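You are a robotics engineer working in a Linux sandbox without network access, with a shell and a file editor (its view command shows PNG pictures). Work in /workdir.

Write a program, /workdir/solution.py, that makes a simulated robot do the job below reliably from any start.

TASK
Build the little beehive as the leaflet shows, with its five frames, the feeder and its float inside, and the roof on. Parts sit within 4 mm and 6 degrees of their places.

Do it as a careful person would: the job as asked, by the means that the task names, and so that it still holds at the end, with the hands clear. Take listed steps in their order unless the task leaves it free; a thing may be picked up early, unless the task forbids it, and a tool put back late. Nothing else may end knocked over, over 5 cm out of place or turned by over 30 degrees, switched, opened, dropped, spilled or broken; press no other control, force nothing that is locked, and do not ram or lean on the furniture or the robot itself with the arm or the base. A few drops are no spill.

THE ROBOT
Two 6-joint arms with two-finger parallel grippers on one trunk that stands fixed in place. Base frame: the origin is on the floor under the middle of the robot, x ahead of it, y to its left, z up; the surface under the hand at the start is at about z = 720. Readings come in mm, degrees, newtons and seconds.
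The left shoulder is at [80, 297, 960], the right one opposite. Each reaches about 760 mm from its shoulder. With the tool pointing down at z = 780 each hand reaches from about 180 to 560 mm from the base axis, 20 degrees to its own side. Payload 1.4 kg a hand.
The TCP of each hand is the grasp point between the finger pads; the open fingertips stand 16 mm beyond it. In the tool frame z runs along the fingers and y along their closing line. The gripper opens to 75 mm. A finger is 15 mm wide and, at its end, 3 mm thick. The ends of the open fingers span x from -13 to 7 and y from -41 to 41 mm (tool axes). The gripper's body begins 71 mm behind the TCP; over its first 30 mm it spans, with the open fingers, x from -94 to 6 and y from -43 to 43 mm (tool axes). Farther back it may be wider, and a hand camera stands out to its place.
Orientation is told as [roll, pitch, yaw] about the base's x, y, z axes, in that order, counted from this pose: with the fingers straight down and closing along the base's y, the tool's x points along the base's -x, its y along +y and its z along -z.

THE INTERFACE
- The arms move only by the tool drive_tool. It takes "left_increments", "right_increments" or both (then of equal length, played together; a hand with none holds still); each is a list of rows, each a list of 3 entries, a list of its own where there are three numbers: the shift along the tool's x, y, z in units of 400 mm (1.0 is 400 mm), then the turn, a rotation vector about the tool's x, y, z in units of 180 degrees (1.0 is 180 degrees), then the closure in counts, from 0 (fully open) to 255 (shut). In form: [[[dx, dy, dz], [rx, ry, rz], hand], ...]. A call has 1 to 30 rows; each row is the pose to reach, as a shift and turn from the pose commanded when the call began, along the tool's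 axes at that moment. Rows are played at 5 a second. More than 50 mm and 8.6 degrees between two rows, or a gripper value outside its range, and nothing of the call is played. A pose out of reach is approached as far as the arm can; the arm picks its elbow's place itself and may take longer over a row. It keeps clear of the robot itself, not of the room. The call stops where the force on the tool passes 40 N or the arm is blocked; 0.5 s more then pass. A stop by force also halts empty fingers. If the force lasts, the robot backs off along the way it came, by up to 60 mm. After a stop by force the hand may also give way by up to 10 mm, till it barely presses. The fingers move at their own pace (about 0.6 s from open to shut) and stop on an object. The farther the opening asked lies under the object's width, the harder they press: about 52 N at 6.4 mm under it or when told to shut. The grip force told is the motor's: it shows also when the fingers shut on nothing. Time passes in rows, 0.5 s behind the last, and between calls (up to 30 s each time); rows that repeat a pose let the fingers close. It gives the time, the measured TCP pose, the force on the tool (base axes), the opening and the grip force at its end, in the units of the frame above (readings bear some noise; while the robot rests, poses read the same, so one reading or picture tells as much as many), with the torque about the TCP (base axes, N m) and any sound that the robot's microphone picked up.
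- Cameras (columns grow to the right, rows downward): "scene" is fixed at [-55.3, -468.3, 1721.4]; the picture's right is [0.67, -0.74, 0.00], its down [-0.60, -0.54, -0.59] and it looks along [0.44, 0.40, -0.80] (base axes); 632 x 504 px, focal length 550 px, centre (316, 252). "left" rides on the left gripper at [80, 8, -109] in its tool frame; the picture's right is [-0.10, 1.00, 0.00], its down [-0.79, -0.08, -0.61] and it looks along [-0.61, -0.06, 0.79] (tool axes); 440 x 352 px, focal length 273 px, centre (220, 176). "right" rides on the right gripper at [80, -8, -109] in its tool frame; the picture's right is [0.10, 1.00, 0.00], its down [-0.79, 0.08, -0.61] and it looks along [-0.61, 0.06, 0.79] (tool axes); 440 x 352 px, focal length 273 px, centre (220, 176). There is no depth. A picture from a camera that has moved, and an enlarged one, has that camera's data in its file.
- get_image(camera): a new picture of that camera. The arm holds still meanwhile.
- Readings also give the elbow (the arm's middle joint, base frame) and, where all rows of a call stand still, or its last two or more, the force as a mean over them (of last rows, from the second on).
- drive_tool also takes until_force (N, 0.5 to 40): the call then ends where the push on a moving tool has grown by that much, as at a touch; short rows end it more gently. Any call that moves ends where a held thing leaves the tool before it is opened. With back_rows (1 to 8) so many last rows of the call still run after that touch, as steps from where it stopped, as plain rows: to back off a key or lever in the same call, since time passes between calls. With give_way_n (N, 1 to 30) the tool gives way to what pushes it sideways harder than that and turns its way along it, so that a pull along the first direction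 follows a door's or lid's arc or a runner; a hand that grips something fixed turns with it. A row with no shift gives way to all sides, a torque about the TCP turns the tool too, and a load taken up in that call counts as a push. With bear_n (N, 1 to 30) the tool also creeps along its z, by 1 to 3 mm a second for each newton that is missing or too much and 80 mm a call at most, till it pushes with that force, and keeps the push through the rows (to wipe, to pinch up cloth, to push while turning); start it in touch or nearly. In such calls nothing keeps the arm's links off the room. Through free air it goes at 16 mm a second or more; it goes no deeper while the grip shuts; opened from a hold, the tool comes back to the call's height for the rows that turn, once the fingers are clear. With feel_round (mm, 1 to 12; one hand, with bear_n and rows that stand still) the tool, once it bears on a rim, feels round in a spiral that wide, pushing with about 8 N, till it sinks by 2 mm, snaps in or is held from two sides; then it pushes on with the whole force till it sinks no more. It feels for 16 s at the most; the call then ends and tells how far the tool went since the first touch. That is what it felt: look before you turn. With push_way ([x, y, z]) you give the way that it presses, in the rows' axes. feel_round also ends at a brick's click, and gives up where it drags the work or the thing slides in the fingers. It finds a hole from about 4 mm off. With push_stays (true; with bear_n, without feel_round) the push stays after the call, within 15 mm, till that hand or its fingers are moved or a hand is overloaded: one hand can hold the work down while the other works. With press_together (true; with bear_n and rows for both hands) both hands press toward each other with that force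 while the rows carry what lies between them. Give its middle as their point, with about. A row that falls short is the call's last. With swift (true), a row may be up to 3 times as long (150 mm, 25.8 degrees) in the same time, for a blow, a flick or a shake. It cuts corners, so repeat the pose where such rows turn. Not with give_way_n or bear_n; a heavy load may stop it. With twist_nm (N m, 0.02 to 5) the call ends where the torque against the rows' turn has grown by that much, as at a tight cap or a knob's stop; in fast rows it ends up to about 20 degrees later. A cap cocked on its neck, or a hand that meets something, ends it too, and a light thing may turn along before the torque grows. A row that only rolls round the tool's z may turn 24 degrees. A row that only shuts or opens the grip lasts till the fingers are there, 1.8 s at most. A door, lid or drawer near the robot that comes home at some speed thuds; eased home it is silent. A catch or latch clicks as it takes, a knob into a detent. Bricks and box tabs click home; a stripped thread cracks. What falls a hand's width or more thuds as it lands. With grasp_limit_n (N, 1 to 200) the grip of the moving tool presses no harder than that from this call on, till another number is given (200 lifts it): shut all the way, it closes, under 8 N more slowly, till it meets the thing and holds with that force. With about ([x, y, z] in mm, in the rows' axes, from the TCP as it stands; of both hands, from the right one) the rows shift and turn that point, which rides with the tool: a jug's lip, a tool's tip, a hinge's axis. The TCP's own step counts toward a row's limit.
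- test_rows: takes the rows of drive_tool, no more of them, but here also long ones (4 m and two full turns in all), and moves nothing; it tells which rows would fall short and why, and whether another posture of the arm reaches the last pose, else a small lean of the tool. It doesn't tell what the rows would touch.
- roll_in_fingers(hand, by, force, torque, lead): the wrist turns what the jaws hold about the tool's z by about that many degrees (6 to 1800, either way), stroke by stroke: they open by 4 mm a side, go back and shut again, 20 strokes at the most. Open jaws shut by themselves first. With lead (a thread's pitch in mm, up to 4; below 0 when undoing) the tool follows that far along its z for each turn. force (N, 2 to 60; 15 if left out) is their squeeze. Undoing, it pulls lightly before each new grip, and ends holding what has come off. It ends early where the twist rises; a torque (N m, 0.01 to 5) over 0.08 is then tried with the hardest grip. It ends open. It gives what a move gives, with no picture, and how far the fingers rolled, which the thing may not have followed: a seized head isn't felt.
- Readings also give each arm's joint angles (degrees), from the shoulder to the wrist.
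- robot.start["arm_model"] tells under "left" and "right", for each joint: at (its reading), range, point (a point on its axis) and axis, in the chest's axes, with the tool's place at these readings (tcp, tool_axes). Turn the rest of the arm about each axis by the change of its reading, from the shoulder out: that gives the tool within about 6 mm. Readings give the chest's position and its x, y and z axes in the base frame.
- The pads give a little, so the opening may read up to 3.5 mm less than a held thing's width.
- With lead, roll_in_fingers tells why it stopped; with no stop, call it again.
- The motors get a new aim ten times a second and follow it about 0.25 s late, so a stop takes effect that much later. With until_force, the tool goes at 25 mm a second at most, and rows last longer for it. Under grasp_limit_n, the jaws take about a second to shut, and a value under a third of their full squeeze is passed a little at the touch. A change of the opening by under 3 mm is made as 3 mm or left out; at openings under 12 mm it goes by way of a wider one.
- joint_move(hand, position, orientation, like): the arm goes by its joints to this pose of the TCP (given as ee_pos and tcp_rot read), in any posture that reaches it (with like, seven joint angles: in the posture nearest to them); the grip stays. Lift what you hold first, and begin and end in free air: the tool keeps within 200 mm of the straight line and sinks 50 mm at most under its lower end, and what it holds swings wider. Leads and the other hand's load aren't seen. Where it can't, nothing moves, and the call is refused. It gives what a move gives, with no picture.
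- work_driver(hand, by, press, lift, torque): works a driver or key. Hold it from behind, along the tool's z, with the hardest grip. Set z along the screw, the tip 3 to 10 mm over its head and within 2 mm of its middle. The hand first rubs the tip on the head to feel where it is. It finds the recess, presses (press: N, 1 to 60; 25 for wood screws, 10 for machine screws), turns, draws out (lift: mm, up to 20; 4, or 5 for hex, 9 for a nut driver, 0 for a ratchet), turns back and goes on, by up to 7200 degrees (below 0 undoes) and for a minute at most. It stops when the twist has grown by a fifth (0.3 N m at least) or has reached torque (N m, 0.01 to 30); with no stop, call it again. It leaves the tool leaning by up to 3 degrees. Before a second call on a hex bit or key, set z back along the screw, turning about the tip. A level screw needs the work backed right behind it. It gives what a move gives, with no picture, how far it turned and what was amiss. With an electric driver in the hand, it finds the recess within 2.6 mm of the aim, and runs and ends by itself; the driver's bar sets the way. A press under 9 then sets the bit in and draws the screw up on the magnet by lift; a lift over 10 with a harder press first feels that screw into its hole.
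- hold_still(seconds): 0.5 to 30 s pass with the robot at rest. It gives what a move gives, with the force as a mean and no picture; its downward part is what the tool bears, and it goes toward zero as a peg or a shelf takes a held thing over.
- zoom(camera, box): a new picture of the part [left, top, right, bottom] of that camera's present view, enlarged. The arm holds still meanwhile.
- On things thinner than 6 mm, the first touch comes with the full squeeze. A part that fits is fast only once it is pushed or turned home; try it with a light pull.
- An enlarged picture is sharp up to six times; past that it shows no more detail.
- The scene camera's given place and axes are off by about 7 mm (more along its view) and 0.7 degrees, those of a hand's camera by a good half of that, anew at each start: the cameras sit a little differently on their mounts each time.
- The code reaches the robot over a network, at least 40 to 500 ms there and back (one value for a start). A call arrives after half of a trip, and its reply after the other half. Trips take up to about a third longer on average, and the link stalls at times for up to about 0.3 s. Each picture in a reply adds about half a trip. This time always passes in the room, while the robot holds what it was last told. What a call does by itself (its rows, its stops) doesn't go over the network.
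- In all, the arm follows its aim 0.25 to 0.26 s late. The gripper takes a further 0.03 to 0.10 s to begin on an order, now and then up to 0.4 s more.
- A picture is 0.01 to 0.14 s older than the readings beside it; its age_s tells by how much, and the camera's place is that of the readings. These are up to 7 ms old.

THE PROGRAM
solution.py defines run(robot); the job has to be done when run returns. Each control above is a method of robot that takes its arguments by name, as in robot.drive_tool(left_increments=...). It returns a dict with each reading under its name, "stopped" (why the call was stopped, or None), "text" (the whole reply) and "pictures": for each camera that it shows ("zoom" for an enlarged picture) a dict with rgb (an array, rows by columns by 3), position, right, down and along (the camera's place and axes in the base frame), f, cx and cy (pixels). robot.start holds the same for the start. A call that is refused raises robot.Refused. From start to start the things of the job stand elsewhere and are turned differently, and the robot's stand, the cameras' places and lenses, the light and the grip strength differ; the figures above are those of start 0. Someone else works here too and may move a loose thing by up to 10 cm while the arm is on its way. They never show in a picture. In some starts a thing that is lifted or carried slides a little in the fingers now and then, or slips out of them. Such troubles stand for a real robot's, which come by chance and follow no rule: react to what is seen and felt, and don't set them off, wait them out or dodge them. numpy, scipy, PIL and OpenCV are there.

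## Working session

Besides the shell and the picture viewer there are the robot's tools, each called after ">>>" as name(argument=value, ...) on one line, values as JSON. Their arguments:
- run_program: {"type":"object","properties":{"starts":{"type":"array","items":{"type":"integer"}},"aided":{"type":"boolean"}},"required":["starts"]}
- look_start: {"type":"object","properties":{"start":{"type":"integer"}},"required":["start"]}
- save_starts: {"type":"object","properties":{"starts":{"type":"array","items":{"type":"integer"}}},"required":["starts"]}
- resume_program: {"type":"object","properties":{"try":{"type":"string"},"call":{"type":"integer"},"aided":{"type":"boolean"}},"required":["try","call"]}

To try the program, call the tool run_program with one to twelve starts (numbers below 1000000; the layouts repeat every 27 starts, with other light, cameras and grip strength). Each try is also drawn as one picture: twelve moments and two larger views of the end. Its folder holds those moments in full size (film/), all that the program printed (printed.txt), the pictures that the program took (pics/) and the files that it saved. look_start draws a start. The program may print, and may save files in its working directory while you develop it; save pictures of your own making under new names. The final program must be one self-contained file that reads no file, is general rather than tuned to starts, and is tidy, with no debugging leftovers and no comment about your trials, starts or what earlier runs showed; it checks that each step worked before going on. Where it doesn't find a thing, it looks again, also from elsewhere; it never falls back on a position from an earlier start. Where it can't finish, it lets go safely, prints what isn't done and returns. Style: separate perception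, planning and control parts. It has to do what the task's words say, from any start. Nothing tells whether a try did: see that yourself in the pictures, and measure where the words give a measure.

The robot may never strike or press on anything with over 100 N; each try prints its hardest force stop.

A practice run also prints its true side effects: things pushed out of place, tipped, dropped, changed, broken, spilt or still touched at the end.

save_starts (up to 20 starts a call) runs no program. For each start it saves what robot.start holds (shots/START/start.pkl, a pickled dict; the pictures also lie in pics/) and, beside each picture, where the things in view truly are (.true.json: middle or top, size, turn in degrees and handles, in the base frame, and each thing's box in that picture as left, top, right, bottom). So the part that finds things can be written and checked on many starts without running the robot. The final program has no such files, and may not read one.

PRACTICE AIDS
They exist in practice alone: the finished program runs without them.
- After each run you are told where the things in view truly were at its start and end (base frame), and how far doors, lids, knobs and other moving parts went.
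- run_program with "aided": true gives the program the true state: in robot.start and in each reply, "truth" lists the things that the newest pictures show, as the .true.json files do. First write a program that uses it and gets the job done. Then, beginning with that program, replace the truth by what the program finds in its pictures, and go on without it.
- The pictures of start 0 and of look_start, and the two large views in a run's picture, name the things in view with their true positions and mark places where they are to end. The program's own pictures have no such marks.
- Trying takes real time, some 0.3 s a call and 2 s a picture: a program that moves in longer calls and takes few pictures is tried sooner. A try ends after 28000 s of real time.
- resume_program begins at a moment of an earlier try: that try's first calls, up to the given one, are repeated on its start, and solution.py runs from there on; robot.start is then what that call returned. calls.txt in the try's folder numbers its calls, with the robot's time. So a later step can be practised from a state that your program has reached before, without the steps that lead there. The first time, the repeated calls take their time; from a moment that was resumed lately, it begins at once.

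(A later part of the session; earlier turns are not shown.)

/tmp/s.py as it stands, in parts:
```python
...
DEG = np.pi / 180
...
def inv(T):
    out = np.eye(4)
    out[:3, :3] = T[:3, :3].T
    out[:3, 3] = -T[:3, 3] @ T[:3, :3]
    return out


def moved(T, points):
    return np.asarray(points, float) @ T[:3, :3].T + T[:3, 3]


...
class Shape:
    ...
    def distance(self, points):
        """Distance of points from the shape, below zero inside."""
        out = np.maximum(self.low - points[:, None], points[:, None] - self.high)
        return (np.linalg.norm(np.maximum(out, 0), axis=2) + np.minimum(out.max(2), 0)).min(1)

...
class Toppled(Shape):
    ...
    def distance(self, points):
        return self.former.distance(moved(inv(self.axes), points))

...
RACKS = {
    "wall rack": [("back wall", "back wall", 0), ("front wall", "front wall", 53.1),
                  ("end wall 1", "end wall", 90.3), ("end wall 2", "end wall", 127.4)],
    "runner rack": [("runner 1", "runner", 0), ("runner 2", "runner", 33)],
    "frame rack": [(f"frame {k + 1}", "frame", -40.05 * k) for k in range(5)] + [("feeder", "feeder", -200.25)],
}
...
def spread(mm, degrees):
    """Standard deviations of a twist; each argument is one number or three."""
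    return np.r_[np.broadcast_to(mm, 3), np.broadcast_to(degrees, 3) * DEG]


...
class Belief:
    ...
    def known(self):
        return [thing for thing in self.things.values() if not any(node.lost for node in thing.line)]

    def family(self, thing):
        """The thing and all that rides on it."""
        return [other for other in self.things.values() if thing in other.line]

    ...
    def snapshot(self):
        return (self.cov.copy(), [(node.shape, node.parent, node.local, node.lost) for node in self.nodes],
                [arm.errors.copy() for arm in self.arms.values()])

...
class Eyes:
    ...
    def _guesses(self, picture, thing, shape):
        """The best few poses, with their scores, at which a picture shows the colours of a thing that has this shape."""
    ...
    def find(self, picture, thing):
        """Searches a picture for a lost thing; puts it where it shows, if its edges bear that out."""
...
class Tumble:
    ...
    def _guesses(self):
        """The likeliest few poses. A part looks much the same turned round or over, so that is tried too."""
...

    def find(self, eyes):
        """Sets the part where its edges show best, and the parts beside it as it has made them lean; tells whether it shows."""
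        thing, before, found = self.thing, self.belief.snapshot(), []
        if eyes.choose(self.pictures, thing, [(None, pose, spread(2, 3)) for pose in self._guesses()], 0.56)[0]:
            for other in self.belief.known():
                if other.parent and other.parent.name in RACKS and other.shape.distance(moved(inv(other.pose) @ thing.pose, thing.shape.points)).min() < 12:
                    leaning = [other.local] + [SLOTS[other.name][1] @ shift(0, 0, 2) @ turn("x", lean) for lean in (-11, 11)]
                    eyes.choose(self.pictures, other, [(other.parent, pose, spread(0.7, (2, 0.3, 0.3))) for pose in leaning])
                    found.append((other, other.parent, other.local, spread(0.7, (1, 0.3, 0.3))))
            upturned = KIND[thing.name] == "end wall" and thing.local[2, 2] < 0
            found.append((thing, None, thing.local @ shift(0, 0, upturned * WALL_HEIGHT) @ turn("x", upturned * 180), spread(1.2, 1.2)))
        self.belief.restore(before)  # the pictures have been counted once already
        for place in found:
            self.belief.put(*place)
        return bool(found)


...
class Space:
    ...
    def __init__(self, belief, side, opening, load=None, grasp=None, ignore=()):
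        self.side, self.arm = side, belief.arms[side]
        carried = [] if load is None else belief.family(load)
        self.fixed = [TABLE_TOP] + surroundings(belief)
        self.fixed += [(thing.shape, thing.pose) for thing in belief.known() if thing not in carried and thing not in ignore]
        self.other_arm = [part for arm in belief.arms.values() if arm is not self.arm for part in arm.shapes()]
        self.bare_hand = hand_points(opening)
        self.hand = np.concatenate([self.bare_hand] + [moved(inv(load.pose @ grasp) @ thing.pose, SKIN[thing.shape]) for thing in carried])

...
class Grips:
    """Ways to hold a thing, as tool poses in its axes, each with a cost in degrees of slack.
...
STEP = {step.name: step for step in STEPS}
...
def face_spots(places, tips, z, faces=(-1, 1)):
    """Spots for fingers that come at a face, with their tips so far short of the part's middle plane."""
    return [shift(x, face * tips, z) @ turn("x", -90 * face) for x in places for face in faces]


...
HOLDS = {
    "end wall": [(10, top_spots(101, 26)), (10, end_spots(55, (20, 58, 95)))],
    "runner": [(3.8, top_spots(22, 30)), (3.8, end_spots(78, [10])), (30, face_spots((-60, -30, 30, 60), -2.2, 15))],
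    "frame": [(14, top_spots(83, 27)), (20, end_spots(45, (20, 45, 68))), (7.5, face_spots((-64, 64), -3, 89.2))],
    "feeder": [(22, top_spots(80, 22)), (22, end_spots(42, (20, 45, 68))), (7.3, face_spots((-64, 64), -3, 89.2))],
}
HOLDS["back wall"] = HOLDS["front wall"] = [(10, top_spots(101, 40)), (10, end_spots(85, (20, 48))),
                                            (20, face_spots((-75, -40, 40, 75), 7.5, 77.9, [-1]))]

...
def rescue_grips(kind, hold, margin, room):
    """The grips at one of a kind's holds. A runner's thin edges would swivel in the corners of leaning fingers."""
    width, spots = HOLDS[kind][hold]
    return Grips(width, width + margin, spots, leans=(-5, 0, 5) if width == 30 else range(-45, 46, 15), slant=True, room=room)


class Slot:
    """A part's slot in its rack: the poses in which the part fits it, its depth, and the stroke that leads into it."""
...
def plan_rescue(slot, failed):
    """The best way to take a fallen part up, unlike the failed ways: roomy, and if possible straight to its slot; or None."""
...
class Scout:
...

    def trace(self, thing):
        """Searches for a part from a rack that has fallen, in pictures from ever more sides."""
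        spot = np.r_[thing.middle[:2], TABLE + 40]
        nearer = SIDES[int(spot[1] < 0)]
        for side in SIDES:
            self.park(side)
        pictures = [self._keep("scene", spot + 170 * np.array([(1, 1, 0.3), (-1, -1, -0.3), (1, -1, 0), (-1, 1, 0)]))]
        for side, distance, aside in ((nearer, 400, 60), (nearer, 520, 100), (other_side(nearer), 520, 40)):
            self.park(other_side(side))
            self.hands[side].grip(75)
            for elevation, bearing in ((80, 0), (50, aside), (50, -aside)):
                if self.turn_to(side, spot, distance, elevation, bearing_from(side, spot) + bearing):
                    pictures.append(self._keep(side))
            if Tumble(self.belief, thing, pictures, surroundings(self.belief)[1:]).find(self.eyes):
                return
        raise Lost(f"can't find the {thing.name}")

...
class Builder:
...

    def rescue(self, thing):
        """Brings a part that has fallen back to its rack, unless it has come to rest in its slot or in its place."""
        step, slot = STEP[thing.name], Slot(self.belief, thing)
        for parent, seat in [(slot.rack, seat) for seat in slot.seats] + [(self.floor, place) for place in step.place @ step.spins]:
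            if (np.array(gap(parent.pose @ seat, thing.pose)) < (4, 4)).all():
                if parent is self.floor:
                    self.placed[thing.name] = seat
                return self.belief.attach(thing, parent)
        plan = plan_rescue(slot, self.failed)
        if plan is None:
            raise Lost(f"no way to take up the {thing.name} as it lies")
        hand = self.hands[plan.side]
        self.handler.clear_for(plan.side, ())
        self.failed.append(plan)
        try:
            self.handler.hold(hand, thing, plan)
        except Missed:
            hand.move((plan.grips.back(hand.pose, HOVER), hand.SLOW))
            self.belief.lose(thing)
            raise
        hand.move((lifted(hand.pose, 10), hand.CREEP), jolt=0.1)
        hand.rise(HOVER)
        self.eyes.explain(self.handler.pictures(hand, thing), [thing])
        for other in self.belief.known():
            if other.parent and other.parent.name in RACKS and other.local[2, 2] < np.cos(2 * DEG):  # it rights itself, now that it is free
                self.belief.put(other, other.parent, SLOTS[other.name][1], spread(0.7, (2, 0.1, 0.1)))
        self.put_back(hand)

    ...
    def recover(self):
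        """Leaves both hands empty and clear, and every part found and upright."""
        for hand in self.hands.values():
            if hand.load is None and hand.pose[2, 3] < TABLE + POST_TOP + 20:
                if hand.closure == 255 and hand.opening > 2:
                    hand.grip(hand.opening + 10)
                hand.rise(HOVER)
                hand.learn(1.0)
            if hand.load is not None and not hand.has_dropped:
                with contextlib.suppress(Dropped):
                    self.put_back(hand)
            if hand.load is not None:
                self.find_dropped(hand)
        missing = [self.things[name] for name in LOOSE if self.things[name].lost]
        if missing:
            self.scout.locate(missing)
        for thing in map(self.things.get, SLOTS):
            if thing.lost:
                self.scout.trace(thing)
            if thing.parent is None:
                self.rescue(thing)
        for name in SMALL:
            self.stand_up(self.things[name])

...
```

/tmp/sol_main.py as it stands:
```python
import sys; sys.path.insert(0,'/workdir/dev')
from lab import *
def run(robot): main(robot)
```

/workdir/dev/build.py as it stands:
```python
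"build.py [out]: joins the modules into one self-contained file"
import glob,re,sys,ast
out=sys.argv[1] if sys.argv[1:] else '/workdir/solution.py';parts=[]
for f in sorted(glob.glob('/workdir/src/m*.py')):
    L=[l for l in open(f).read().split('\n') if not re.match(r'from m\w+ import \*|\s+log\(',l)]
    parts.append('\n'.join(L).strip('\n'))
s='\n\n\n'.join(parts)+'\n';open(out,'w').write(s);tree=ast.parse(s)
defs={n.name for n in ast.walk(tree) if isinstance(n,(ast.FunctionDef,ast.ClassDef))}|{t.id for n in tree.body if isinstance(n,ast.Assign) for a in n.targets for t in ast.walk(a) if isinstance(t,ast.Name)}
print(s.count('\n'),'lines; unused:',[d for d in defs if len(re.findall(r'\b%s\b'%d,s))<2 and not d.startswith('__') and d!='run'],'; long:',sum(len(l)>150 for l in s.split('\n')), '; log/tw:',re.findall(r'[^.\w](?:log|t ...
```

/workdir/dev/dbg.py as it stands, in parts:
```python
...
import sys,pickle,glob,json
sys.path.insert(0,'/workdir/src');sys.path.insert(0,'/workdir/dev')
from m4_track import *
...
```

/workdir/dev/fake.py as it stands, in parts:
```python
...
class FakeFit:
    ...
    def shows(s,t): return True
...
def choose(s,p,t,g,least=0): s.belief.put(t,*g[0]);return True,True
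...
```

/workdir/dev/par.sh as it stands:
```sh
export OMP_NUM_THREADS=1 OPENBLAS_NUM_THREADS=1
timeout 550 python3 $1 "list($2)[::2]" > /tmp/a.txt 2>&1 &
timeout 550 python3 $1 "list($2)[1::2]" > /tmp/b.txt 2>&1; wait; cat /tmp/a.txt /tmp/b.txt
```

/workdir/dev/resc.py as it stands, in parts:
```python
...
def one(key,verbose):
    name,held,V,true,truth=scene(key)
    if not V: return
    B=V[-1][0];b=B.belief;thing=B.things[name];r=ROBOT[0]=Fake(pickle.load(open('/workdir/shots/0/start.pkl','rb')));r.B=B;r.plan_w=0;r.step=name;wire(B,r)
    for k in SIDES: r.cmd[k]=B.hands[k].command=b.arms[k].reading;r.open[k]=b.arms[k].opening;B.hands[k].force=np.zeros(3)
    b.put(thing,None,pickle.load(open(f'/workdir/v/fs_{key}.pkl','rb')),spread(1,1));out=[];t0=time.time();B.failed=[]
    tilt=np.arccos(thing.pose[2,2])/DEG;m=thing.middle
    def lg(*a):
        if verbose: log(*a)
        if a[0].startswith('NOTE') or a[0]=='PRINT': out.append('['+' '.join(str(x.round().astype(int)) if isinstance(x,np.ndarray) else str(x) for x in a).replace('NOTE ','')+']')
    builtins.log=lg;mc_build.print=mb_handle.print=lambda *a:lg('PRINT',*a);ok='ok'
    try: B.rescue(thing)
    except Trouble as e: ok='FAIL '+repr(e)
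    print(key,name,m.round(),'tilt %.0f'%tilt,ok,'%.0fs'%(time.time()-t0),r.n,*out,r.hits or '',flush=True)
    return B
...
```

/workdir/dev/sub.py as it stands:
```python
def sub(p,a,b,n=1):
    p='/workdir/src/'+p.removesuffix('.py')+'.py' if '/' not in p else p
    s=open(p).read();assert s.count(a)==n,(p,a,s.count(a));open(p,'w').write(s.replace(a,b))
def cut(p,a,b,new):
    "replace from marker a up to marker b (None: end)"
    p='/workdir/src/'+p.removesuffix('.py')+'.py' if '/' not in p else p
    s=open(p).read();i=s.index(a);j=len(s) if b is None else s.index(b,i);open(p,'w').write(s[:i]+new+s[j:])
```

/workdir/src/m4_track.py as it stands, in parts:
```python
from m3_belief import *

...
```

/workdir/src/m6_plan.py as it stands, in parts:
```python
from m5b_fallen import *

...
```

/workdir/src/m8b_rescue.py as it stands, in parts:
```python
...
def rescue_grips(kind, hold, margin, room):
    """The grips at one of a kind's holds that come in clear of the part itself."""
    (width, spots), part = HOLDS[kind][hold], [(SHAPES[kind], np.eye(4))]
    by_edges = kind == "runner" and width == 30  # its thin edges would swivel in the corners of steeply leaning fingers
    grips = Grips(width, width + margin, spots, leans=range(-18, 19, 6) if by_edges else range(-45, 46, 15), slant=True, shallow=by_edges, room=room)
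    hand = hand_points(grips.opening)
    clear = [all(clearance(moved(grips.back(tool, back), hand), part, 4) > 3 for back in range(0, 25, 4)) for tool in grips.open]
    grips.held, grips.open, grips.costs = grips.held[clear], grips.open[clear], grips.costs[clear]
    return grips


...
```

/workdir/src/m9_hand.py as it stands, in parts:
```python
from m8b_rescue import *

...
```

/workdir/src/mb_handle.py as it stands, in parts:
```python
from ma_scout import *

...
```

```bash
cd /workdir; cat > /tmp/e5.py <<'EOF'
import sys;sys.path.insert(0,'/workdir/dev')
from sub import *
f='m8b_rescue'
sub(f,"(20, face_spots((-75, -40, 40, 75), 7.5, 77.9, [-1]))","(20, face_spots((-75, -40, 40, 75), 8.5, 77.9, [-1]))")
sub(f,"""    by_edges = kind == "runner" and width == 30  # its thin edges would swivel in the corners of steeply leaning fingers
    grips = Grips(width, width + margin, spots, leans=range(-18, 19, 6) if by_edges else range(-45, 46, 15), slant=True, shallow=by_edges, room=room)
""","""    at_face = hold == 3  # there is little to hold there, and it would swivel in the corners of steeply leaning fingers
    grips = Grips(width, width + margin, spots, leans=range(-18, 19, 6) if at_face else range(-45, 46, 15), slant=True, shallow=at_face, room=room)
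""")
sub('m5b_fallen','''    def find(self, eyes):
        """Sets the part where its edges show best, and the parts beside it as it has made them lean; tells whether it shows."""
        thing, before, found = self.thing, self.belief.snapshot(), []
        if eyes.choose(self.pictures, thing, [(None, pose, spread(2, 3)) for pose in self._guesses()], 0.56)[0]:
            for other in self.belief.known():
                if other.parent and other.parent.name in RACKS and other.shape.distance(moved(inv(other.pose) @ thing.pose, thing.shape.points)).min() < 12:
''','''    def find(self, eyes, likely):
        """Sets the part where its edges show best, which may be at one of the likely poses; tells whether it shows.

        The parts that it has fallen against are set as they now lean.
        """
        thing, before, found = self.thing, self.belief.snapshot(), []
        if eyes.choose(self.pictures, thing, [(None, pose, spread(2, 3)) for pose in (*self._guesses(), *likely)], 0.56)[0]:
            for other in self.belief.in_racks():
                if other.shape.distance(moved(inv(other.pose) @ thing.pose, thing.shape.points)).min() < 12:
''')
sub('m3_belief','''    def family(self, thing):''','''    def in_racks(self):
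        return [thing for thing in self.known() if thing.parent and thing.parent.name in RACKS]

    def family(self, thing):''')
sub('ma_scout','def trace(self, thing):','def trace(self, thing, likely):')
sub('ma_scout','.find(self.eyes):','.find(self.eyes, likely):')
f='mc_build'
sub(f,'''        for other in self.belief.known():
            if other.parent and other.parent.name in RACKS and other.local[2, 2] < np.cos(2 * DEG):  # it rights itself, now that it is free
''','''        for other in self.belief.in_racks():
            if other.local[2, 2] < np.cos(2 * DEG):  # it rights itself, now that it is free
''')
sub(f,'''    def rescue(self, thing):
        """Brings a part that has fallen back to its rack, unless it has come to rest in its slot or in its place."""
        step, slot = STEP[thing.name], Slot(self.belief, thing)
        for parent, seat in [(slot.rack, seat) for seat in slot.seats] + [(self.floor, place) for place in step.place @ step.spins]:
''','''    def seats(self, thing):
        """Where a part from a rack fits, as parents and local poses: its slot and its place in the hive, either way round."""
        step, slot = STEP[thing.name], Slot(self.belief, thing)
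        return [(slot.rack, seat) for seat in slot.seats] + [(self.floor, place) for place in step.place @ step.spins]

    def rescue(self, thing):
        """Brings a part that has fallen back to its rack, unless it has come to rest in its slot or in its place."""
        for parent, seat in self.seats(thing):
''')
sub(f,"plan = plan_rescue(slot, self.failed)","plan = plan_rescue(Slot(self.belief, thing), self.failed)")
sub(f,"self.scout.trace(thing)","self.scout.trace(thing, [parent.pose @ seat for parent, seat in self.seats(thing)])")
EOF
python3 /tmp/e5.py; python3 dev/build.py /tmp/s.py; cd dev; OMP_NUM_THREADS=1 python3 - <<'EOF'
from lab import *
for kind,H in HOLDS.items():
    print(kind,[[len(rescue_grips(kind,h,m,1.5).held) for m in (18,8)] for h in range(len(H))])
EOF
bash par.sh resc.py KEYS 2>&1 | cut -c1-130 | grep -v "ok [12]s 1[46]"; bash par.sh fake.py "range(20,32)" | cut -c1-300
```

```text
3212 lines; unused: [] ; long: 0 ; log/tw: []
end wall [[70, 70], [70, 70], [84, 84]]
runner [[70, 70], [70, 70], [28, 28], [140, 140]]
frame [[68, 34], [70, 46], [84, 84], [20, 20]]
feeder [[68, 68], [68, 68], [84, 84], [20, 20]]
back wall [[64, 64], [70, 70], [44, 44], [56, 56]]
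front wall [[64, 64], [70, 70], [44, 44], [56, 56]]
300.0 runner 1 [425. 294. 722.] tilt 91 FAIL Lost('no way to take up the runner 1 as it lies') 1s 0 
300.2 feeder [ 389. -255.  745.] tilt 72 ok 5s 31 [rescue feeder right 7.3 25.3 [ 64 -14  89   7 124 124]] [hand over right [ 380 
302.1 back wall [344. 187. 765.] tilt 63 ok 3s 15 [rescue back wall left 10 28 [ 72   0 115   0 150   0]] 
303.1 front wall [441. 353. 745.] tilt 118 FAIL Lost('no way to take up the front wall as it lies') 1s 0 
304.0 runner 1 [464. 117. 722.] tilt 90 FAIL Lost('no way to take up the runner 1 as it lies') 0s 0 
306.1 end wall 2 [479. 617. 733.] tilt 94 FAIL Lost('no way to take up the end wall 2 as it lies') 1s 0 
307.1 back wall [443. 211. 749.] tilt 116 FAIL Lost('no way to take up the back wall as it lies') 0s 0 
308.0 runner 1 [446. 237. 722.] tilt 90 FAIL Lost('no way to take up the runner 1 as it lies') 0s 0 
309.2 feeder [ 458. -297.  759.] tilt 57 FAIL Lost('no way to take up the feeder as it lies') 0s 0 
301.1 end wall 2 [383. 587. 750.] tilt 105 FAIL Lost('no way to take up the end wall 2 as it lies') 0s 0 
302.0 runner 1 [314. 127. 749.] tilt 0 ok 5s 32 [rescue runner 1 left 3.8 21.8 [-60   0  38   0 180   0]] [hand over left [ 425  -
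303.2 feeder [ 327. -215.  743.] tilt 76 ok 2s 23 [rescue feeder right 7.3 25.3 [-64  14  89  90  -5  -5]] [hand over right [ 343 
304.1 end wall 2 [453. 392. 771.] tilt 140 FAIL Lost('no way to take up the end wall 2 as it lies') 0s 0 
306.0 runner 1 [466. 293. 733.] tilt 65 ok 3s 31 [rescue runner 1 left 30 38 [60 14 15 90  0  0]] [hand over left [409 111 967   7
20 ok 525,220 60s 302 
22 ok 475,220 59s 281 
24 ok 375,220 41s 283 
26 ok 525,270 54s 308 
28 ok 475,370 42s 291 end wal[site 12 [ 346  120 -152]] crown b[aside crown board left 351 [390 750]] {('END', 'crown board', 'set_aside', 'take', 'take'): -24, ('END', 'roof', 'install', 'take', 'take'): -2}
30 ok 375,220 42s 271 
21 ok 375,320 49s 304 
23 ok 375,320 35s 276 end wal[site 11 [ 327  121 -165]] {('END', 'roof', 'install', 'take', 'take'): -6}
25 ok 425,170 43s 294 
27 ok 375,320 50s 296 
29 ok 525,170 90s 319 end wal[site 10 [478   5  40]] end wal[aside entrance block right 45 [ 315 -250]] front w[site 12 [448   5 150]] {('ARM', 'crown board', 'clear_for', 'watch', '_go_to_first'): -2}
31 ok 425,370 40s 273 
```

```bash
cd /workdir; cat > /tmp/e6.py <<'EOF'
import sys;sys.path.insert(0,'/workdir/dev')
from sub import *
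f='m8b_rescue'
cut(f,"    at_face = hold == 3","    hand = hand_points",'''    by_edges = (kind, hold) == ("runner", 3)  # its thin edges would swivel in the corners of steeply leaning fingers
    grips = Grips(width, width + margin, spots, leans=range(-18, 19, 6) if by_edges else range(-45, 46, 15), slant=True, shallow=hold == 3, room=room)
''')
EOF
python3 /tmp/e6.py; python3 dev/build.py /tmp/s.py; cd dev; bash par.sh resc.py "['309.2','300.2','303.2','306.0']" 2>&1 | cut -c1-130; cd ..; cp dev/sol_main.py solution.py; cp -r src bak/src_q; cat dev/fin.py
```

```text
3212 lines; unused: [] ; long: 0 ; log/tw: []
309.2 feeder [ 458. -297.  759.] tilt 57 ok 4s 31 [rescue feeder right 7.3 25.3 [ -74   14   89  -30  110 -110]] [hand over right 
303.2 feeder [ 327. -215.  743.] tilt 76 ok 2s 22 [rescue feeder right 7.3 25.3 [-66  13  89  90   0   0]] [hand over right [ 336 
300.2 feeder [ 389. -255.  745.] tilt 72 ok 5s 31 [rescue feeder right 7.3 25.3 [ 66 -13  89   0 127 127]] [hand over right [ 380 
306.0 runner 1 [466. 293. 733.] tilt 65 ok 5s 31 [rescue runner 1 left 30 38 [60 14 15 90  0  0]] [hand over left [409 111 967   7
"fin.py RUN [starts]: last true offsets (hive axes x,y,z) of the parts from their places; worst first"
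from tl import *
def final(run):
    last={};F=None
    for n,truth in truths(run):
        Fs=[u for u in truth if u['name']=='hive floor']
        if not Fs: continue
        for s in STEPS:
            v=true_place(None,s,truth)
            if v is not None and np.linalg.norm(v[:3])<12: last[s.name]=v
    return last
if __name__=='__main__':
    A={}
    for d in sorted(glob.glob('/workdir/runs/%03d_*'%int(sys.argv[1]))):
        st=d.split('start')[-1]
        if sys.argv[2:] and st not in sys.argv[2:]: continue
        L=final(sys.argv[1]+'.'+st)
        for k,v in L.items(): A.setdefault(KIND[k],[]).append(v)
        w=sorted(L,key=lambda k:-np.linalg.norm(L[k][:3]))
        print(st,len(L),*['%s %.1f(%.0f %.0f %.0f)'%(k[:7],np.linalg.norm(L[k][:3]),*L[k][:3]) for k in w[:4]],*['%s y%.0f t%.0f'%(k,*v[3:]) for k,v in L.items() if (abs(v[3])>2.5 and k!='cork') or v[4]>2.5])
    print(*['%s %s/%s;'%(k,np.mean(v,0)[:3].round(1),np.std(v,0)[:3].round(1)) for k,v in A.items()])
```

>>> run_program(starts=[42,43,46,312,313,314,315,316,317,318,319,320], aided=true)

```text
start 42: the program ran to its end; ended at 1038 s after 794 calls; force stops 0; side effects: none; picture: runs/059_start42/film.png
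truly, at the start (base frame, mm): hive floor middle [291.0, 123.0, 785.0], turned -93.0 degrees; hive end wall middle [425.0, 480.0, 785.0], turned -90.0 degrees; hive end wall middle [425.0, 443.0, 785.0], turned -90.0 degrees; hive front wall middle [425.0, 399.0, 785.0], turned 0.0 degrees; hive back wall middle [425.0, 346.0, 785.0], turned 0.0 degrees; notched runner middle [425.0, 303.0, 743.0], turned 0.0 degrees; notched runner middle [425.0, 270.0, 743.0], turned 0.0 degrees; comb frame middle [455.0, -72.0, 774.0], turned -90.0 degrees; comb frame middle [455.0, -112.0, 774.0], turned -90.0 degrees; comb frame middle [455.0, -152.0, 774.0], turned -90.0 degrees; comb frame middle [455.0, -192.0, 774.0], turned -90.0 degrees; comb frame middle [455.0, -232.0, 774.0], turned -90.0 degrees; syrup feeder middle [455.0, -272.0, 774.0], turned -90.0 degrees; feeder float middle [327.0, -195.0, 726.0], turned 170.0 degrees; entrance block middle [245.0, 452.0, 735.0], turned -68.0 degrees; crown board middle [362.0, 660.0, 734.0], turned 105.0 degrees
truly, at the end (base frame, mm): hive floor middle [374.0, 92.0, 785.0], turned -92.0 degrees; hive front wall middle [324.0, 93.0, 792.0], turned 88.0 degrees; comb frame middle [396.0, 105.0, 794.0], turned -92.0 degrees; entrance block middle [306.0, 94.0, 750.0], turned 88.0 degrees; crown board middle [395.0, 92.0, 859.0], turned 88.0 degrees; hive roof middle [395.0, 93.0, 867.0], turned 88.0 degrees
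74 the floor has been moved
done

start 43: the program ran to its end; ended at 1133 s after 856 calls; force stops 0; side effects: none; picture: runs/059_start43/film.png
truly, at the start (base frame, mm): hive floor middle [389.0, 43.0, 785.0], turned -95.0 degrees; hive end wall middle [425.0, 430.0, 785.0], turned -90.0 degrees; hive end wall middle [425.0, 393.0, 785.0], turned -90.0 degrees; hive front wall middle [425.0, 349.0, 785.0], turned 0.0 degrees; hive back wall middle [425.0, 296.0, 785.0], turned 0.0 degrees; notched runner middle [425.0, 253.0, 743.0], turned 0.0 degrees; notched runner middle [425.0, 220.0, 743.0], turned 0.0 degrees; comb frame middle [455.0, -122.0, 774.0], turned -90.0 degrees; comb frame middle [455.0, -162.0, 774.0], turned -90.0 degrees; comb frame middle [455.0, -202.0, 774.0], turned -90.0 degrees; comb frame middle [455.0, -242.0, 774.0], turned -90.0 degrees; comb frame middle [455.0, -282.0, 774.0], turned -90.0 degrees; syrup feeder middle [455.0, -322.0, 774.0], turned -90.0 degrees; feeder float middle [256.0, -248.0, 726.0], turned -3.0 degrees; entrance block middle [250.0, 226.0, 735.0], turned -117.0 degrees; crown board middle [437.0, 612.0, 734.0], turned 0.0 degrees
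truly, at the end (base frame, mm): hive floor middle [325.0, 26.0, 785.0], turned 102.0 degrees; hive back wall middle [239.0, 7.0, 792.0], turned 102.0 degrees; comb frame middle [311.0, 8.0, 794.0], turned -78.0 degrees; crown board middle [306.0, 22.0, 859.0], turned -78.0 degrees; hive roof middle [307.0, 23.0, 867.0], turned -78.0 degrees
done

start 46: the program ran to its end; ended at 1102 s after 730 calls; force stops 0; side effects: none; picture: runs/059_start46/film.png
truly, at the start (base frame, mm): hive floor middle [301.0, 172.0, 785.0], turned 81.0 degrees; hive end wall middle [425.0, 530.0, 785.0], turned -90.0 degrees; hive end wall middle [425.0, 493.0, 785.0], turned -90.0 degrees; hive front wall middle [425.0, 449.0, 785.0], turned 0.0 degrees; hive back wall middle [425.0, 396.0, 785.0], turned 0.0 degrees; notched runner middle [425.0, 353.0, 743.0], turned 0.0 degrees; notched runner middle [425.0, 320.0, 743.0], turned 0.0 degrees; comb frame middle [455.0, -22.0, 774.0], turned -90.0 degrees; comb frame middle [455.0, -62.0, 774.0], turned -90.0 degrees; comb frame middle [455.0, -102.0, 774.0], turned -90.0 degrees; comb frame middle [455.0, -142.0, 774.0], turned -90.0 degrees; comb frame middle [455.0, -182.0, 774.0], turned -90.0 degrees; syrup feeder middle [455.0, -222.0, 774.0], turned -90.0 degrees; feeder float middle [249.0, -238.0, 726.0], turned -6.0 degrees; entrance block middle [249.0, 469.0, 735.0], turned 24.0 degrees; crown board middle [323.0, 701.0, 734.0], turned -102.0 degrees
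truly, at the end (base frame, mm): hive floor middle [335.0, 153.0, 785.0], turned -159.0 degrees; hive front wall middle [317.0, 200.0, 792.0], turned 21.0 degrees; entrance block middle [310.0, 216.0, 750.0], turned 21.0 degrees; crown board middle [341.0, 136.0, 859.0], turned -159.0 degrees; feed hole cork middle [341.0, 136.0, 858.0], turned 113.0 degrees; hive roof middle [341.0, 136.0, 867.0], turned 22.0 degrees
done

start 312: the program ran to its end; ended at 1027 s after 791 calls; force stops 0; side effects: none; picture: runs/059_start312/film.png
truly, at the start (base frame, mm): hive floor middle [291.0, 123.0, 785.0], turned -93.0 degrees; hive end wall middle [425.0, 480.0, 785.0], turned -90.0 degrees; hive end wall middle [425.0, 443.0, 785.0], turned -90.0 degrees; hive front wall middle [425.0, 400.0, 785.0], turned 0.0 degrees; hive back wall middle [425.0, 347.0, 785.0], turned 0.0 degrees; notched runner middle [425.0, 303.0, 743.0], turned 0.0 degrees; notched runner middle [425.0, 270.0, 743.0], turned 0.0 degrees; comb frame middle [455.0, -72.0, 774.0], turned -90.0 degrees; comb frame middle [455.0, -112.0, 774.0], turned -90.0 degrees; comb frame middle [455.0, -152.0, 774.0], turned -90.0 degrees; comb frame middle [455.0, -192.0, 774.0], turned -90.0 degrees; comb frame middle [455.0, -232.0, 774.0], turned -90.0 degrees; syrup feeder middle [455.0, -272.0, 774.0], turned -90.0 degrees; feeder float middle [327.0, -195.0, 726.0], turned 170.0 degrees; entrance block middle [244.0, 452.0, 735.0], turned -68.0 degrees; crown board middle [362.0, 660.0, 734.0], turned 105.0 degrees
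truly, at the end (base frame, mm): hive floor middle [333.0, 107.0, 785.0], turned -152.0 degrees; hive end wall middle [249.0, 40.0, 792.0], turned -152.0 degrees; hive back wall middle [376.0, 29.0, 792.0], turned -152.0 degrees; comb frame middle [357.0, 97.0, 794.0], turned 27.0 degrees; crown board middle [342.0, 91.0, 859.0], turned 28.0 degrees; feed hole cork middle [343.0, 92.0, 858.0], turned 71.0 degrees; hive roof middle [342.0, 92.0, 867.0], turned 28.0 degrees
done

start 313: the program ran to its end; ended at 1273 s after 823 calls; force stops 0; side effects: none; picture: runs/059_start313/film.png
truly, at the start (base frame, mm): hive floor middle [389.0, 43.0, 785.0], turned -95.0 degrees; hive end wall middle [425.0, 430.0, 785.0], turned -90.0 degrees; hive end wall middle [425.0, 393.0, 785.0], turned -90.0 degrees; hive front wall middle [425.0, 349.0, 785.0], turned 0.0 degrees; hive back wall middle [425.0, 296.0, 785.0], turned 0.0 degrees; notched runner middle [425.0, 253.0, 743.0], turned 0.0 degrees; notched runner middle [425.0, 220.0, 743.0], turned 0.0 degrees; comb frame middle [455.0, -122.0, 774.0], turned -90.0 degrees; comb frame middle [455.0, -162.0, 774.0], turned -90.0 degrees; comb frame middle [455.0, -202.0, 774.0], turned -90.0 degrees; comb frame middle [455.0, -242.0, 774.0], turned -90.0 degrees; comb frame middle [455.0, -282.0, 774.0], turned -90.0 degrees; syrup feeder middle [455.0, -322.0, 774.0], turned -90.0 degrees; entrance block middle [250.0, 226.0, 735.0], turned -117.0 degrees; crown board middle [437.0, 612.0, 734.0], turned 0.0 degrees; hive roof middle [399.0, -544.0, 754.0], turned 169.0 degrees
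truly, at the end (base frame, mm): hive floor middle [347.0, 58.0, 785.0], turned -105.0 degrees; hive end wall middle [393.0, 155.0, 792.0], turned -105.0 degrees; hive front wall middle [298.0, 70.0, 792.0], turned 75.0 degrees; comb frame middle [362.0, 39.0, 794.0], turned -104.0 degrees; entrance block middle [281.0, 76.0, 750.0], turned -105.0 degrees; crown board middle [367.0, 53.0, 859.0], turned -105.0 degrees; hive roof middle [367.0, 54.0, 867.0], turned -105.0 degrees
done

start 314: the program ran to its end; ended at 1429 s after 900 calls; force stops 0; side effects: none; picture: runs/059_start314/film.png
truly, at the start (base frame, mm): hive floor middle [434.0, 8.0, 785.0], turned -90.0 degrees; hive end wall middle [425.0, 380.0, 785.0], turned -90.0 degrees; hive end wall middle [425.0, 343.0, 785.0], turned -90.0 degrees; hive front wall middle [425.0, 299.0, 785.0], turned 0.0 degrees; hive back wall middle [425.0, 246.0, 785.0], turned 0.0 degrees; notched runner middle [425.0, 203.0, 743.0], turned 0.0 degrees; notched runner middle [425.0, 170.0, 743.0], turned 0.0 degrees; comb frame middle [455.0, -172.0, 774.0], turned -90.0 degrees; comb frame middle [455.0, -212.0, 774.0], turned -90.0 degrees; comb frame middle [455.0, -252.0, 774.0], turned -90.0 degrees; comb frame middle [455.0, -292.0, 774.0], turned -90.0 degrees; comb frame middle [455.0, -332.0, 774.0], turned -90.0 degrees; syrup feeder middle [455.0, -372.0, 774.0], turned -90.0 degrees; feeder float middle [214.0, -72.0, 726.0], turned -163.0 degrees; entrance block middle [245.0, 167.0, 735.0], turned 132.0 degrees; crown board middle [290.0, 530.0, 734.0], turned 96.0 degrees
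truly, at the end (base frame, mm): hive floor middle [353.0, 14.0, 785.0], turned 20.0 degrees; hive end wall middle [247.0, -5.0, 792.0], turned -160.0 degrees; comb frame middle [360.0, 38.0, 794.0], turned 19.0 degrees; crown board middle [346.0, 32.0, 859.0], turned 20.0 degrees; hive roof middle [345.0, 33.0, 867.0], turned 19.0 degrees
329 the runner 1 has slipped out of the fingers
491 the frame 3 has slipped out of the fingers
605 the right hand can't get at the frame 4
659 the frame 5 has slipped out of the fingers
done

start 315: the program ran to its end; ended at 1189 s after 785 calls; force stops 0; side effects: none; picture: runs/059_start315/film.png
truly, at the start (base frame, mm): hive floor middle [398.0, 156.0, 785.0], turned 0.0 degrees; hive end wall middle [475.0, 530.0, 785.0], turned -90.0 degrees; hive end wall middle [475.0, 493.0, 785.0], turned -90.0 degrees; hive front wall middle [475.0, 450.0, 785.0], turned 0.0 degrees; hive back wall middle [475.0, 397.0, 785.0], turned 0.0 degrees; notched runner middle [475.0, 353.0, 743.0], turned 0.0 degrees; notched runner middle [475.0, 320.0, 743.0], turned 0.0 degrees; comb frame middle [505.0, -22.0, 774.0], turned -90.0 degrees; comb frame middle [505.0, -62.0, 774.0], turned -90.0 degrees; comb frame middle [505.0, -102.0, 774.0], turned -90.0 degrees; comb frame middle [505.0, -142.0, 774.0], turned -90.0 degrees; comb frame middle [505.0, -182.0, 774.0], turned -90.0 degrees; syrup feeder middle [505.0, -222.0, 774.0], turned -90.0 degrees; feeder float middle [301.0, -84.0, 726.0], turned -32.0 degrees; entrance block middle [550.0, 560.0, 735.0], turned 4.0 degrees; crown board middle [502.0, 695.0, 734.0], turned 168.0 degrees
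truly, at the end (base frame, mm): hive floor middle [345.0, 159.0, 785.0], turned -150.0 degrees; hive front wall middle [321.0, 204.0, 792.0], turned 30.0 degrees; entrance block middle [311.0, 218.0, 750.0], turned -150.0 degrees; crown board middle [355.0, 142.0, 859.0], turned 30.0 degrees; feed hole cork middle [355.0, 143.0, 858.0], turned 113.0 degrees; hive roof middle [355.0, 142.0, 867.0], turned 30.0 degrees
604 the feeder has slipped out of the fingers
done

start 316: the program ran to its end; ended at 1390 s after 747 calls; force stops 0; side effects: none; picture: runs/059_start316/film.png
truly, at the start (base frame, mm): hive floor middle [301.0, 172.0, 785.0], turned 81.0 degrees; hive end wall middle [425.0, 530.0, 785.0], turned -90.0 degrees; hive end wall middle [425.0, 493.0, 785.0], turned -90.0 degrees; hive front wall middle [425.0, 449.0, 785.0], turned 0.0 degrees; hive back wall middle [425.0, 396.0, 785.0], turned 0.0 degrees; notched runner middle [425.0, 353.0, 743.0], turned 0.0 degrees; notched runner middle [425.0, 320.0, 743.0], turned 0.0 degrees; comb frame middle [455.0, -22.0, 774.0], turned -90.0 degrees; comb frame middle [455.0, -62.0, 774.0], turned -90.0 degrees; comb frame middle [455.0, -102.0, 774.0], turned -90.0 degrees; comb frame middle [455.0, -142.0, 774.0], turned -90.0 degrees; comb frame middle [455.0, -182.0, 774.0], turned -90.0 degrees; syrup feeder middle [455.0, -222.0, 774.0], turned -90.0 degrees; feeder float middle [249.0, -238.0, 726.0], turned -6.0 degrees; entrance block middle [249.0, 469.0, 735.0], turned 24.0 degrees; crown board middle [323.0, 701.0, 734.0], turned -102.0 degrees
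truly, at the end (base frame, mm): hive floor middle [333.0, 152.0, 785.0], turned -159.0 degrees; hive end wall middle [241.0, 95.0, 792.0], turned -159.0 degrees; hive front wall middle [316.0, 199.0, 792.0], turned 21.0 degrees; entrance block middle [310.0, 216.0, 750.0], turned 21.0 degrees; crown board middle [340.0, 134.0, 859.0], turned -159.0 degrees; feed hole cork middle [340.0, 134.0, 858.0], turned 111.0 degrees; hive roof middle [340.0, 135.0, 867.0], turned 21.0 degrees
done

start 317: the program ran to its end; ended at 1267 s after 863 calls; force stops 0; side effects: none; picture: runs/059_start317/film.png
truly, at the start (base frame, mm): hive floor middle [489.0, 68.0, 785.0], turned -92.0 degrees; hive end wall middle [525.0, 430.0, 785.0], turned -90.0 degrees; hive end wall middle [525.0, 393.0, 785.0], turned -90.0 degrees; hive front wall middle [525.0, 349.0, 785.0], turned 0.0 degrees; hive back wall middle [525.0, 296.0, 785.0], turned 0.0 degrees; notched runner middle [525.0, 253.0, 743.0], turned 0.0 degrees; notched runner middle [525.0, 220.0, 743.0], turned 0.0 degrees; comb frame middle [555.0, -122.0, 774.0], turned -90.0 degrees; comb frame middle [555.0, -162.0, 774.0], turned -90.0 degrees; comb frame middle [555.0, -202.0, 774.0], turned -90.0 degrees; comb frame middle [555.0, -242.0, 774.0], turned -90.0 degrees; comb frame middle [555.0, -282.0, 774.0], turned -90.0 degrees; syrup feeder middle [555.0, -322.0, 774.0], turned -90.0 degrees; feeder float middle [415.0, -91.0, 726.0], turned -111.0 degrees; entrance block middle [336.0, 161.0, 735.0], turned 100.0 degrees; crown board middle [595.0, 600.0, 734.0], turned -19.0 degrees
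truly, at the end (base frame, mm): hive floor middle [435.0, 26.0, 785.0], turned 178.0 degrees; hive end wall middle [328.0, 9.0, 792.0], turned 178.0 degrees; comb frame middle [420.0, 8.0, 794.0], turned -3.0 degrees; crown board middle [435.0, 8.0, 859.0], turned 178.0 degrees; hive roof middle [436.0, 9.0, 867.0], turned 178.0 degrees
361 the runner 1 has slipped out of the fingers
done

start 318: the program ran to its end; ended at 1194 s after 729 calls; force stops 0; side effects: none; picture: runs/059_start318/film.png
truly, at the start (base frame, mm): hive floor middle [459.0, 42.0, 785.0], turned -97.0 degrees; hive end wall middle [425.0, 430.0, 785.0], turned -90.0 degrees; hive end wall middle [425.0, 393.0, 785.0], turned -90.0 degrees; hive front wall middle [425.0, 349.0, 785.0], turned 0.0 degrees; hive back wall middle [425.0, 296.0, 785.0], turned 0.0 degrees; notched runner middle [425.0, 253.0, 743.0], turned 0.0 degrees; notched runner middle [425.0, 220.0, 743.0], turned 0.0 degrees; comb frame middle [455.0, -122.0, 774.0], turned -90.0 degrees; comb frame middle [455.0, -162.0, 774.0], turned -90.0 degrees; comb frame middle [455.0, -202.0, 774.0], turned -90.0 degrees; comb frame middle [455.0, -242.0, 774.0], turned -90.0 degrees; comb frame middle [455.0, -282.0, 774.0], turned -90.0 degrees; syrup feeder middle [455.0, -322.0, 774.0], turned -90.0 degrees; feeder float middle [275.0, -277.0, 726.0], turned 116.0 degrees; entrance block middle [269.0, 358.0, 735.0], turned 31.0 degrees; crown board middle [356.0, 620.0, 734.0], turned 133.0 degrees
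truly, at the end (base frame, mm): hive floor middle [336.0, 70.0, 785.0], turned -157.0 degrees; hive end wall middle [247.0, 10.0, 792.0], turned -157.0 degrees; comb frame middle [359.0, 58.0, 794.0], turned 22.0 degrees; crown board middle [345.0, 52.0, 859.0], turned 23.0 degrees; feed hole cork middle [345.0, 52.0, 858.0], turned 5.0 degrees; hive roof middle [346.0, 52.0, 867.0], turned 23.0 degrees
done

start 319: the program ran to its end; ended at 1441 s after 878 calls; force stops 0; side effects: none; picture: runs/059_start319/film.png
truly, at the start (base frame, mm): hive floor middle [542.0, 47.0, 785.0], turned -88.0 degrees; hive end wall middle [525.0, 430.0, 785.0], turned -90.0 degrees; hive end wall middle [525.0, 393.0, 785.0], turned -90.0 degrees; hive front wall middle [525.0, 349.0, 785.0], turned 0.0 degrees; hive back wall middle [525.0, 296.0, 785.0], turned 0.0 degrees; notched runner middle [525.0, 253.0, 743.0], turned 0.0 degrees; notched runner middle [525.0, 220.0, 743.0], turned 0.0 degrees; comb frame middle [555.0, -122.0, 774.0], turned -90.0 degrees; comb frame middle [555.0, -162.0, 774.0], turned -90.0 degrees; comb frame middle [555.0, -202.0, 774.0], turned -90.0 degrees; comb frame middle [555.0, -242.0, 774.0], turned -90.0 degrees; comb frame middle [555.0, -282.0, 774.0], turned -90.0 degrees; syrup feeder middle [555.0, -322.0, 774.0], turned -90.0 degrees; feeder float middle [413.0, -210.0, 726.0], turned -64.0 degrees; entrance block middle [354.0, 468.0, 735.0], turned 53.0 degrees; crown board middle [551.0, 608.0, 734.0], turned 108.0 degrees
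truly, at the end (base frame, mm): hive floor middle [391.0, 44.0, 785.0], turned -168.0 degrees; hive end wall middle [291.0, 2.0, 792.0], turned -168.0 degrees; hive back wall middle [411.0, -43.0, 792.0], turned -168.0 degrees; comb frame middle [410.0, 29.0, 794.0], turned 12.0 degrees; crown board middle [395.0, 24.0, 859.0], turned 11.0 degrees; hive roof middle [396.0, 25.0, 867.0], turned -169.0 degrees
done

start 320: the program ran to its end; ended at 1085 s after 802 calls; force stops 0; side effects: none; picture: runs/059_start320/film.png
truly, at the start (base frame, mm): hive floor middle [440.0, 200.0, 785.0], turned 80.0 degrees; hive end wall middle [425.0, 580.0, 785.0], turned -90.0 degrees; hive end wall middle [425.0, 543.0, 785.0], turned -90.0 degrees; hive front wall middle [425.0, 500.0, 785.0], turned 0.0 degrees; hive back wall middle [425.0, 447.0, 785.0], turned 0.0 degrees; notched runner middle [425.0, 403.0, 743.0], turned 0.0 degrees; notched runner middle [425.0, 370.0, 743.0], turned 0.0 degrees; comb frame middle [455.0, 28.0, 774.0], turned -90.0 degrees; comb frame middle [455.0, -12.0, 774.0], turned -90.0 degrees; comb frame middle [455.0, -52.0, 774.0], turned -90.0 degrees; comb frame middle [455.0, -92.0, 774.0], turned -90.0 degrees; comb frame middle [455.0, -132.0, 774.0], turned -90.0 degrees; syrup feeder middle [455.0, -172.0, 774.0], turned -90.0 degrees; feeder float middle [307.0, -134.0, 726.0], turned -58.0 degrees; entrance block middle [242.0, 541.0, 735.0], turned -71.0 degrees; crown board middle [528.0, 809.0, 734.0], turned 179.0 degrees
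truly, at the end (base frame, mm): hive floor middle [363.0, 196.0, 785.0], turned -101.0 degrees; hive end wall middle [362.0, 89.0, 792.0], turned -101.0 degrees; hive front wall middle [314.0, 205.0, 792.0], turned 79.0 degrees; entrance block middle [296.0, 209.0, 750.0], turned -101.0 degrees; crown board middle [381.0, 193.0, 859.0], turned 79.0 degrees; feed hole cork middle [382.0, 192.0, 858.0], turned 1.0 degrees; hive roof middle [382.0, 193.0, 867.0], turned 79.0 degrees
done
```

```bash
cd /workdir/dev; OMP_NUM_THREADS=1 python3 fin.py 59; cd ../runs; grep -H "NOTE\|PRINT\|!!" 059_*/log.txt | sed 's/059_start//;s/.log.txt//' | cut -c1-170; df -h /workdir | tail -1
```

```text
312 15 frame 1 2.9(-2 2 0) frame 5 2.7(-2 -1 0) runner  2.5(-2 0 0) frame 2 2.3(-2 1 0)
313 17 runner  2.3(1 2 0) end wal 2.2(-1 2 -0) cork 1.9(-1 1 0) roof 1.9(-1 1 0) runner 2 y0 t6
314 15 end wal 2.3(-1 -2 -0) entranc 1.4(-0 1 0) frame 3 1.3(0 1 0) frame 4 1.1(-0 1 0)
315 15 feeder 2.1(-1 -2 0) runner  1.8(-2 0 0) front w 1.7(-2 -0 -0) end wal 1.7(0 2 -0)
316 16 feeder 2.1(-2 -1 0) entranc 2.0(-1 1 0) frame 2 1.8(-1 2 0) frame 1 1.6(-1 1 0)
317 15 feeder 2.5(0 -2 0) front w 2.3(-2 1 -0) end wal 1.6(0 2 -0) frame 5 1.6(0 -2 0)
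318 15 entranc 1.8(1 2 0) frame 3 1.8(-1 1 0) runner  1.7(-1 1 0) frame 1 1.7(-1 1 0)
319 15 entranc 2.3(-1 2 0) frame 1 2.0(1 2 0) back wa 1.5(-1 0 -0) crown b 1.4(0 1 0)
320 16 frame 5 1.5(1 1 0) runner  1.4(-1 1 0) frame 4 1.3(0 1 0) end wal 1.1(-1 0 -0) runner 2 y0 t3
42 16 frame 3 2.8(1 2 0) cork 2.1(-1 2 0) crown b 2.0(-1 2 0) end wal 2.0(2 1 -0)
43 15 end wal 2.8(0 -3 -0) frame 1 2.1(-0 -2 0) frame 3 1.7(0 -2 0) frame 2 1.7(1 -2 0)
46 16 entranc 1.7(1 2 0) frame 5 1.5(-1 -0 0) back wa 1.5(-1 -1 -0) frame 1 1.5(-1 -0 0)
end wall [-0.1  0.3 -0.2]/[0.7 1.2 0. ]; back wall [-0.4 -0.2 -0.2]/[1.  0.5 0. ]; front wall [-0.5  0.4 -0.2]/[1.  0.4 0. ]; entrance block [-0.1  1.2  0.3]/[0.7 0.4 0. ]; runner [-0.3  0.1  0.1]/[1.  0.7 0. ]; frame [-0.5  0.3  0.3]/[0.8 1.  0. ]; feeder [-0.4 -0.3  0.2]/[0.8 1.1 0. ]; float [-0.2 -0.1 -0. ]/[0.9 0.5 0. ]; crown board [-0.3  0.3  0.3]/[0.4 1.  0. ]; cork [-0.3  0.5  0.5]/[0.7 1.  0. ]; roof [-1.3  1.3  0.5]/[0. 0. 0.];
313:652 !!  ['heard: thud']
314:329 !! stopped in row 9 (left hand): the held thing left the tool; the commanded pose is now the measured one []
314:329 PRINT the runner 1 has slipped out of the fingers
314:333 NOTE refound runner 1 False runner rack 3.0 0.2 14.5 7.9 -3.0 0.1
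314:491 !! stopped in row 4 (right hand): the held thing left the tool; the commanded pose is now the measured one []
314:491 PRINT the frame 3 has slipped out of the fingers
314:495 NOTE refound frame 3 True None 451.4 -242.9 885.2 -0.6 0.6 2.7
314:505 NOTE traced frame 3 437.6 -267.7 779.9 tilt 30
314:505 NOTE rescue frame 3 left 7.5 25.5 70.1 -14.1 89.2 15.7 -119.3 -119.3
314:522 NOTE hand over left 332.4 164.2 958.8 9.3 97.7 -121.4 -27.0 -0.0 99.0 180.0 -0.0 -0.0
314:605 PRINT the right hand can't get at the frame 4
314:615 NOTE traced frame 4 453.6 -290.4 774.1 tilt 0
314:659 !! stopped in row 9 (right hand): the held thing left the tool; the commanded pose is now the measured one []
314:659 PRINT the frame 5 has slipped out of the fingers
314:663 NOTE refound frame 5 False frame rack 0.6 -160.9 7.4 -0.1 0.1 -0.2
314:762 !!  ['heard: thud']
315:604 !! stopped in row 9 (right hand): the held thing left the tool; the commanded pose is now the measured one []
315:604 PRINT the feeder has slipped out of the fingers
315:608 NOTE refound feeder False frame rack 0.6 -200.5 7.7 -0.3 -0.1 0.2
315:665 !!  ['heard: thud']
316:631 !!  ['heard: thud']
317:361 !! stopped in row 9 (left hand): the held thing left the tool; the commanded pose is now the measured one []
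317:361 PRINT the runner 1 has slipped out of the fingers
317:365 NOTE refound runner 1 False runner rack -0.1 -0.4 7.8 -8.1 0.0 -0.1
42:68 NOTE seek floor
42:74 PRINT the floor has been moved
46:618 !!  ['heard: thud']
/dev/vda        252G   35G   47G  43% /
```

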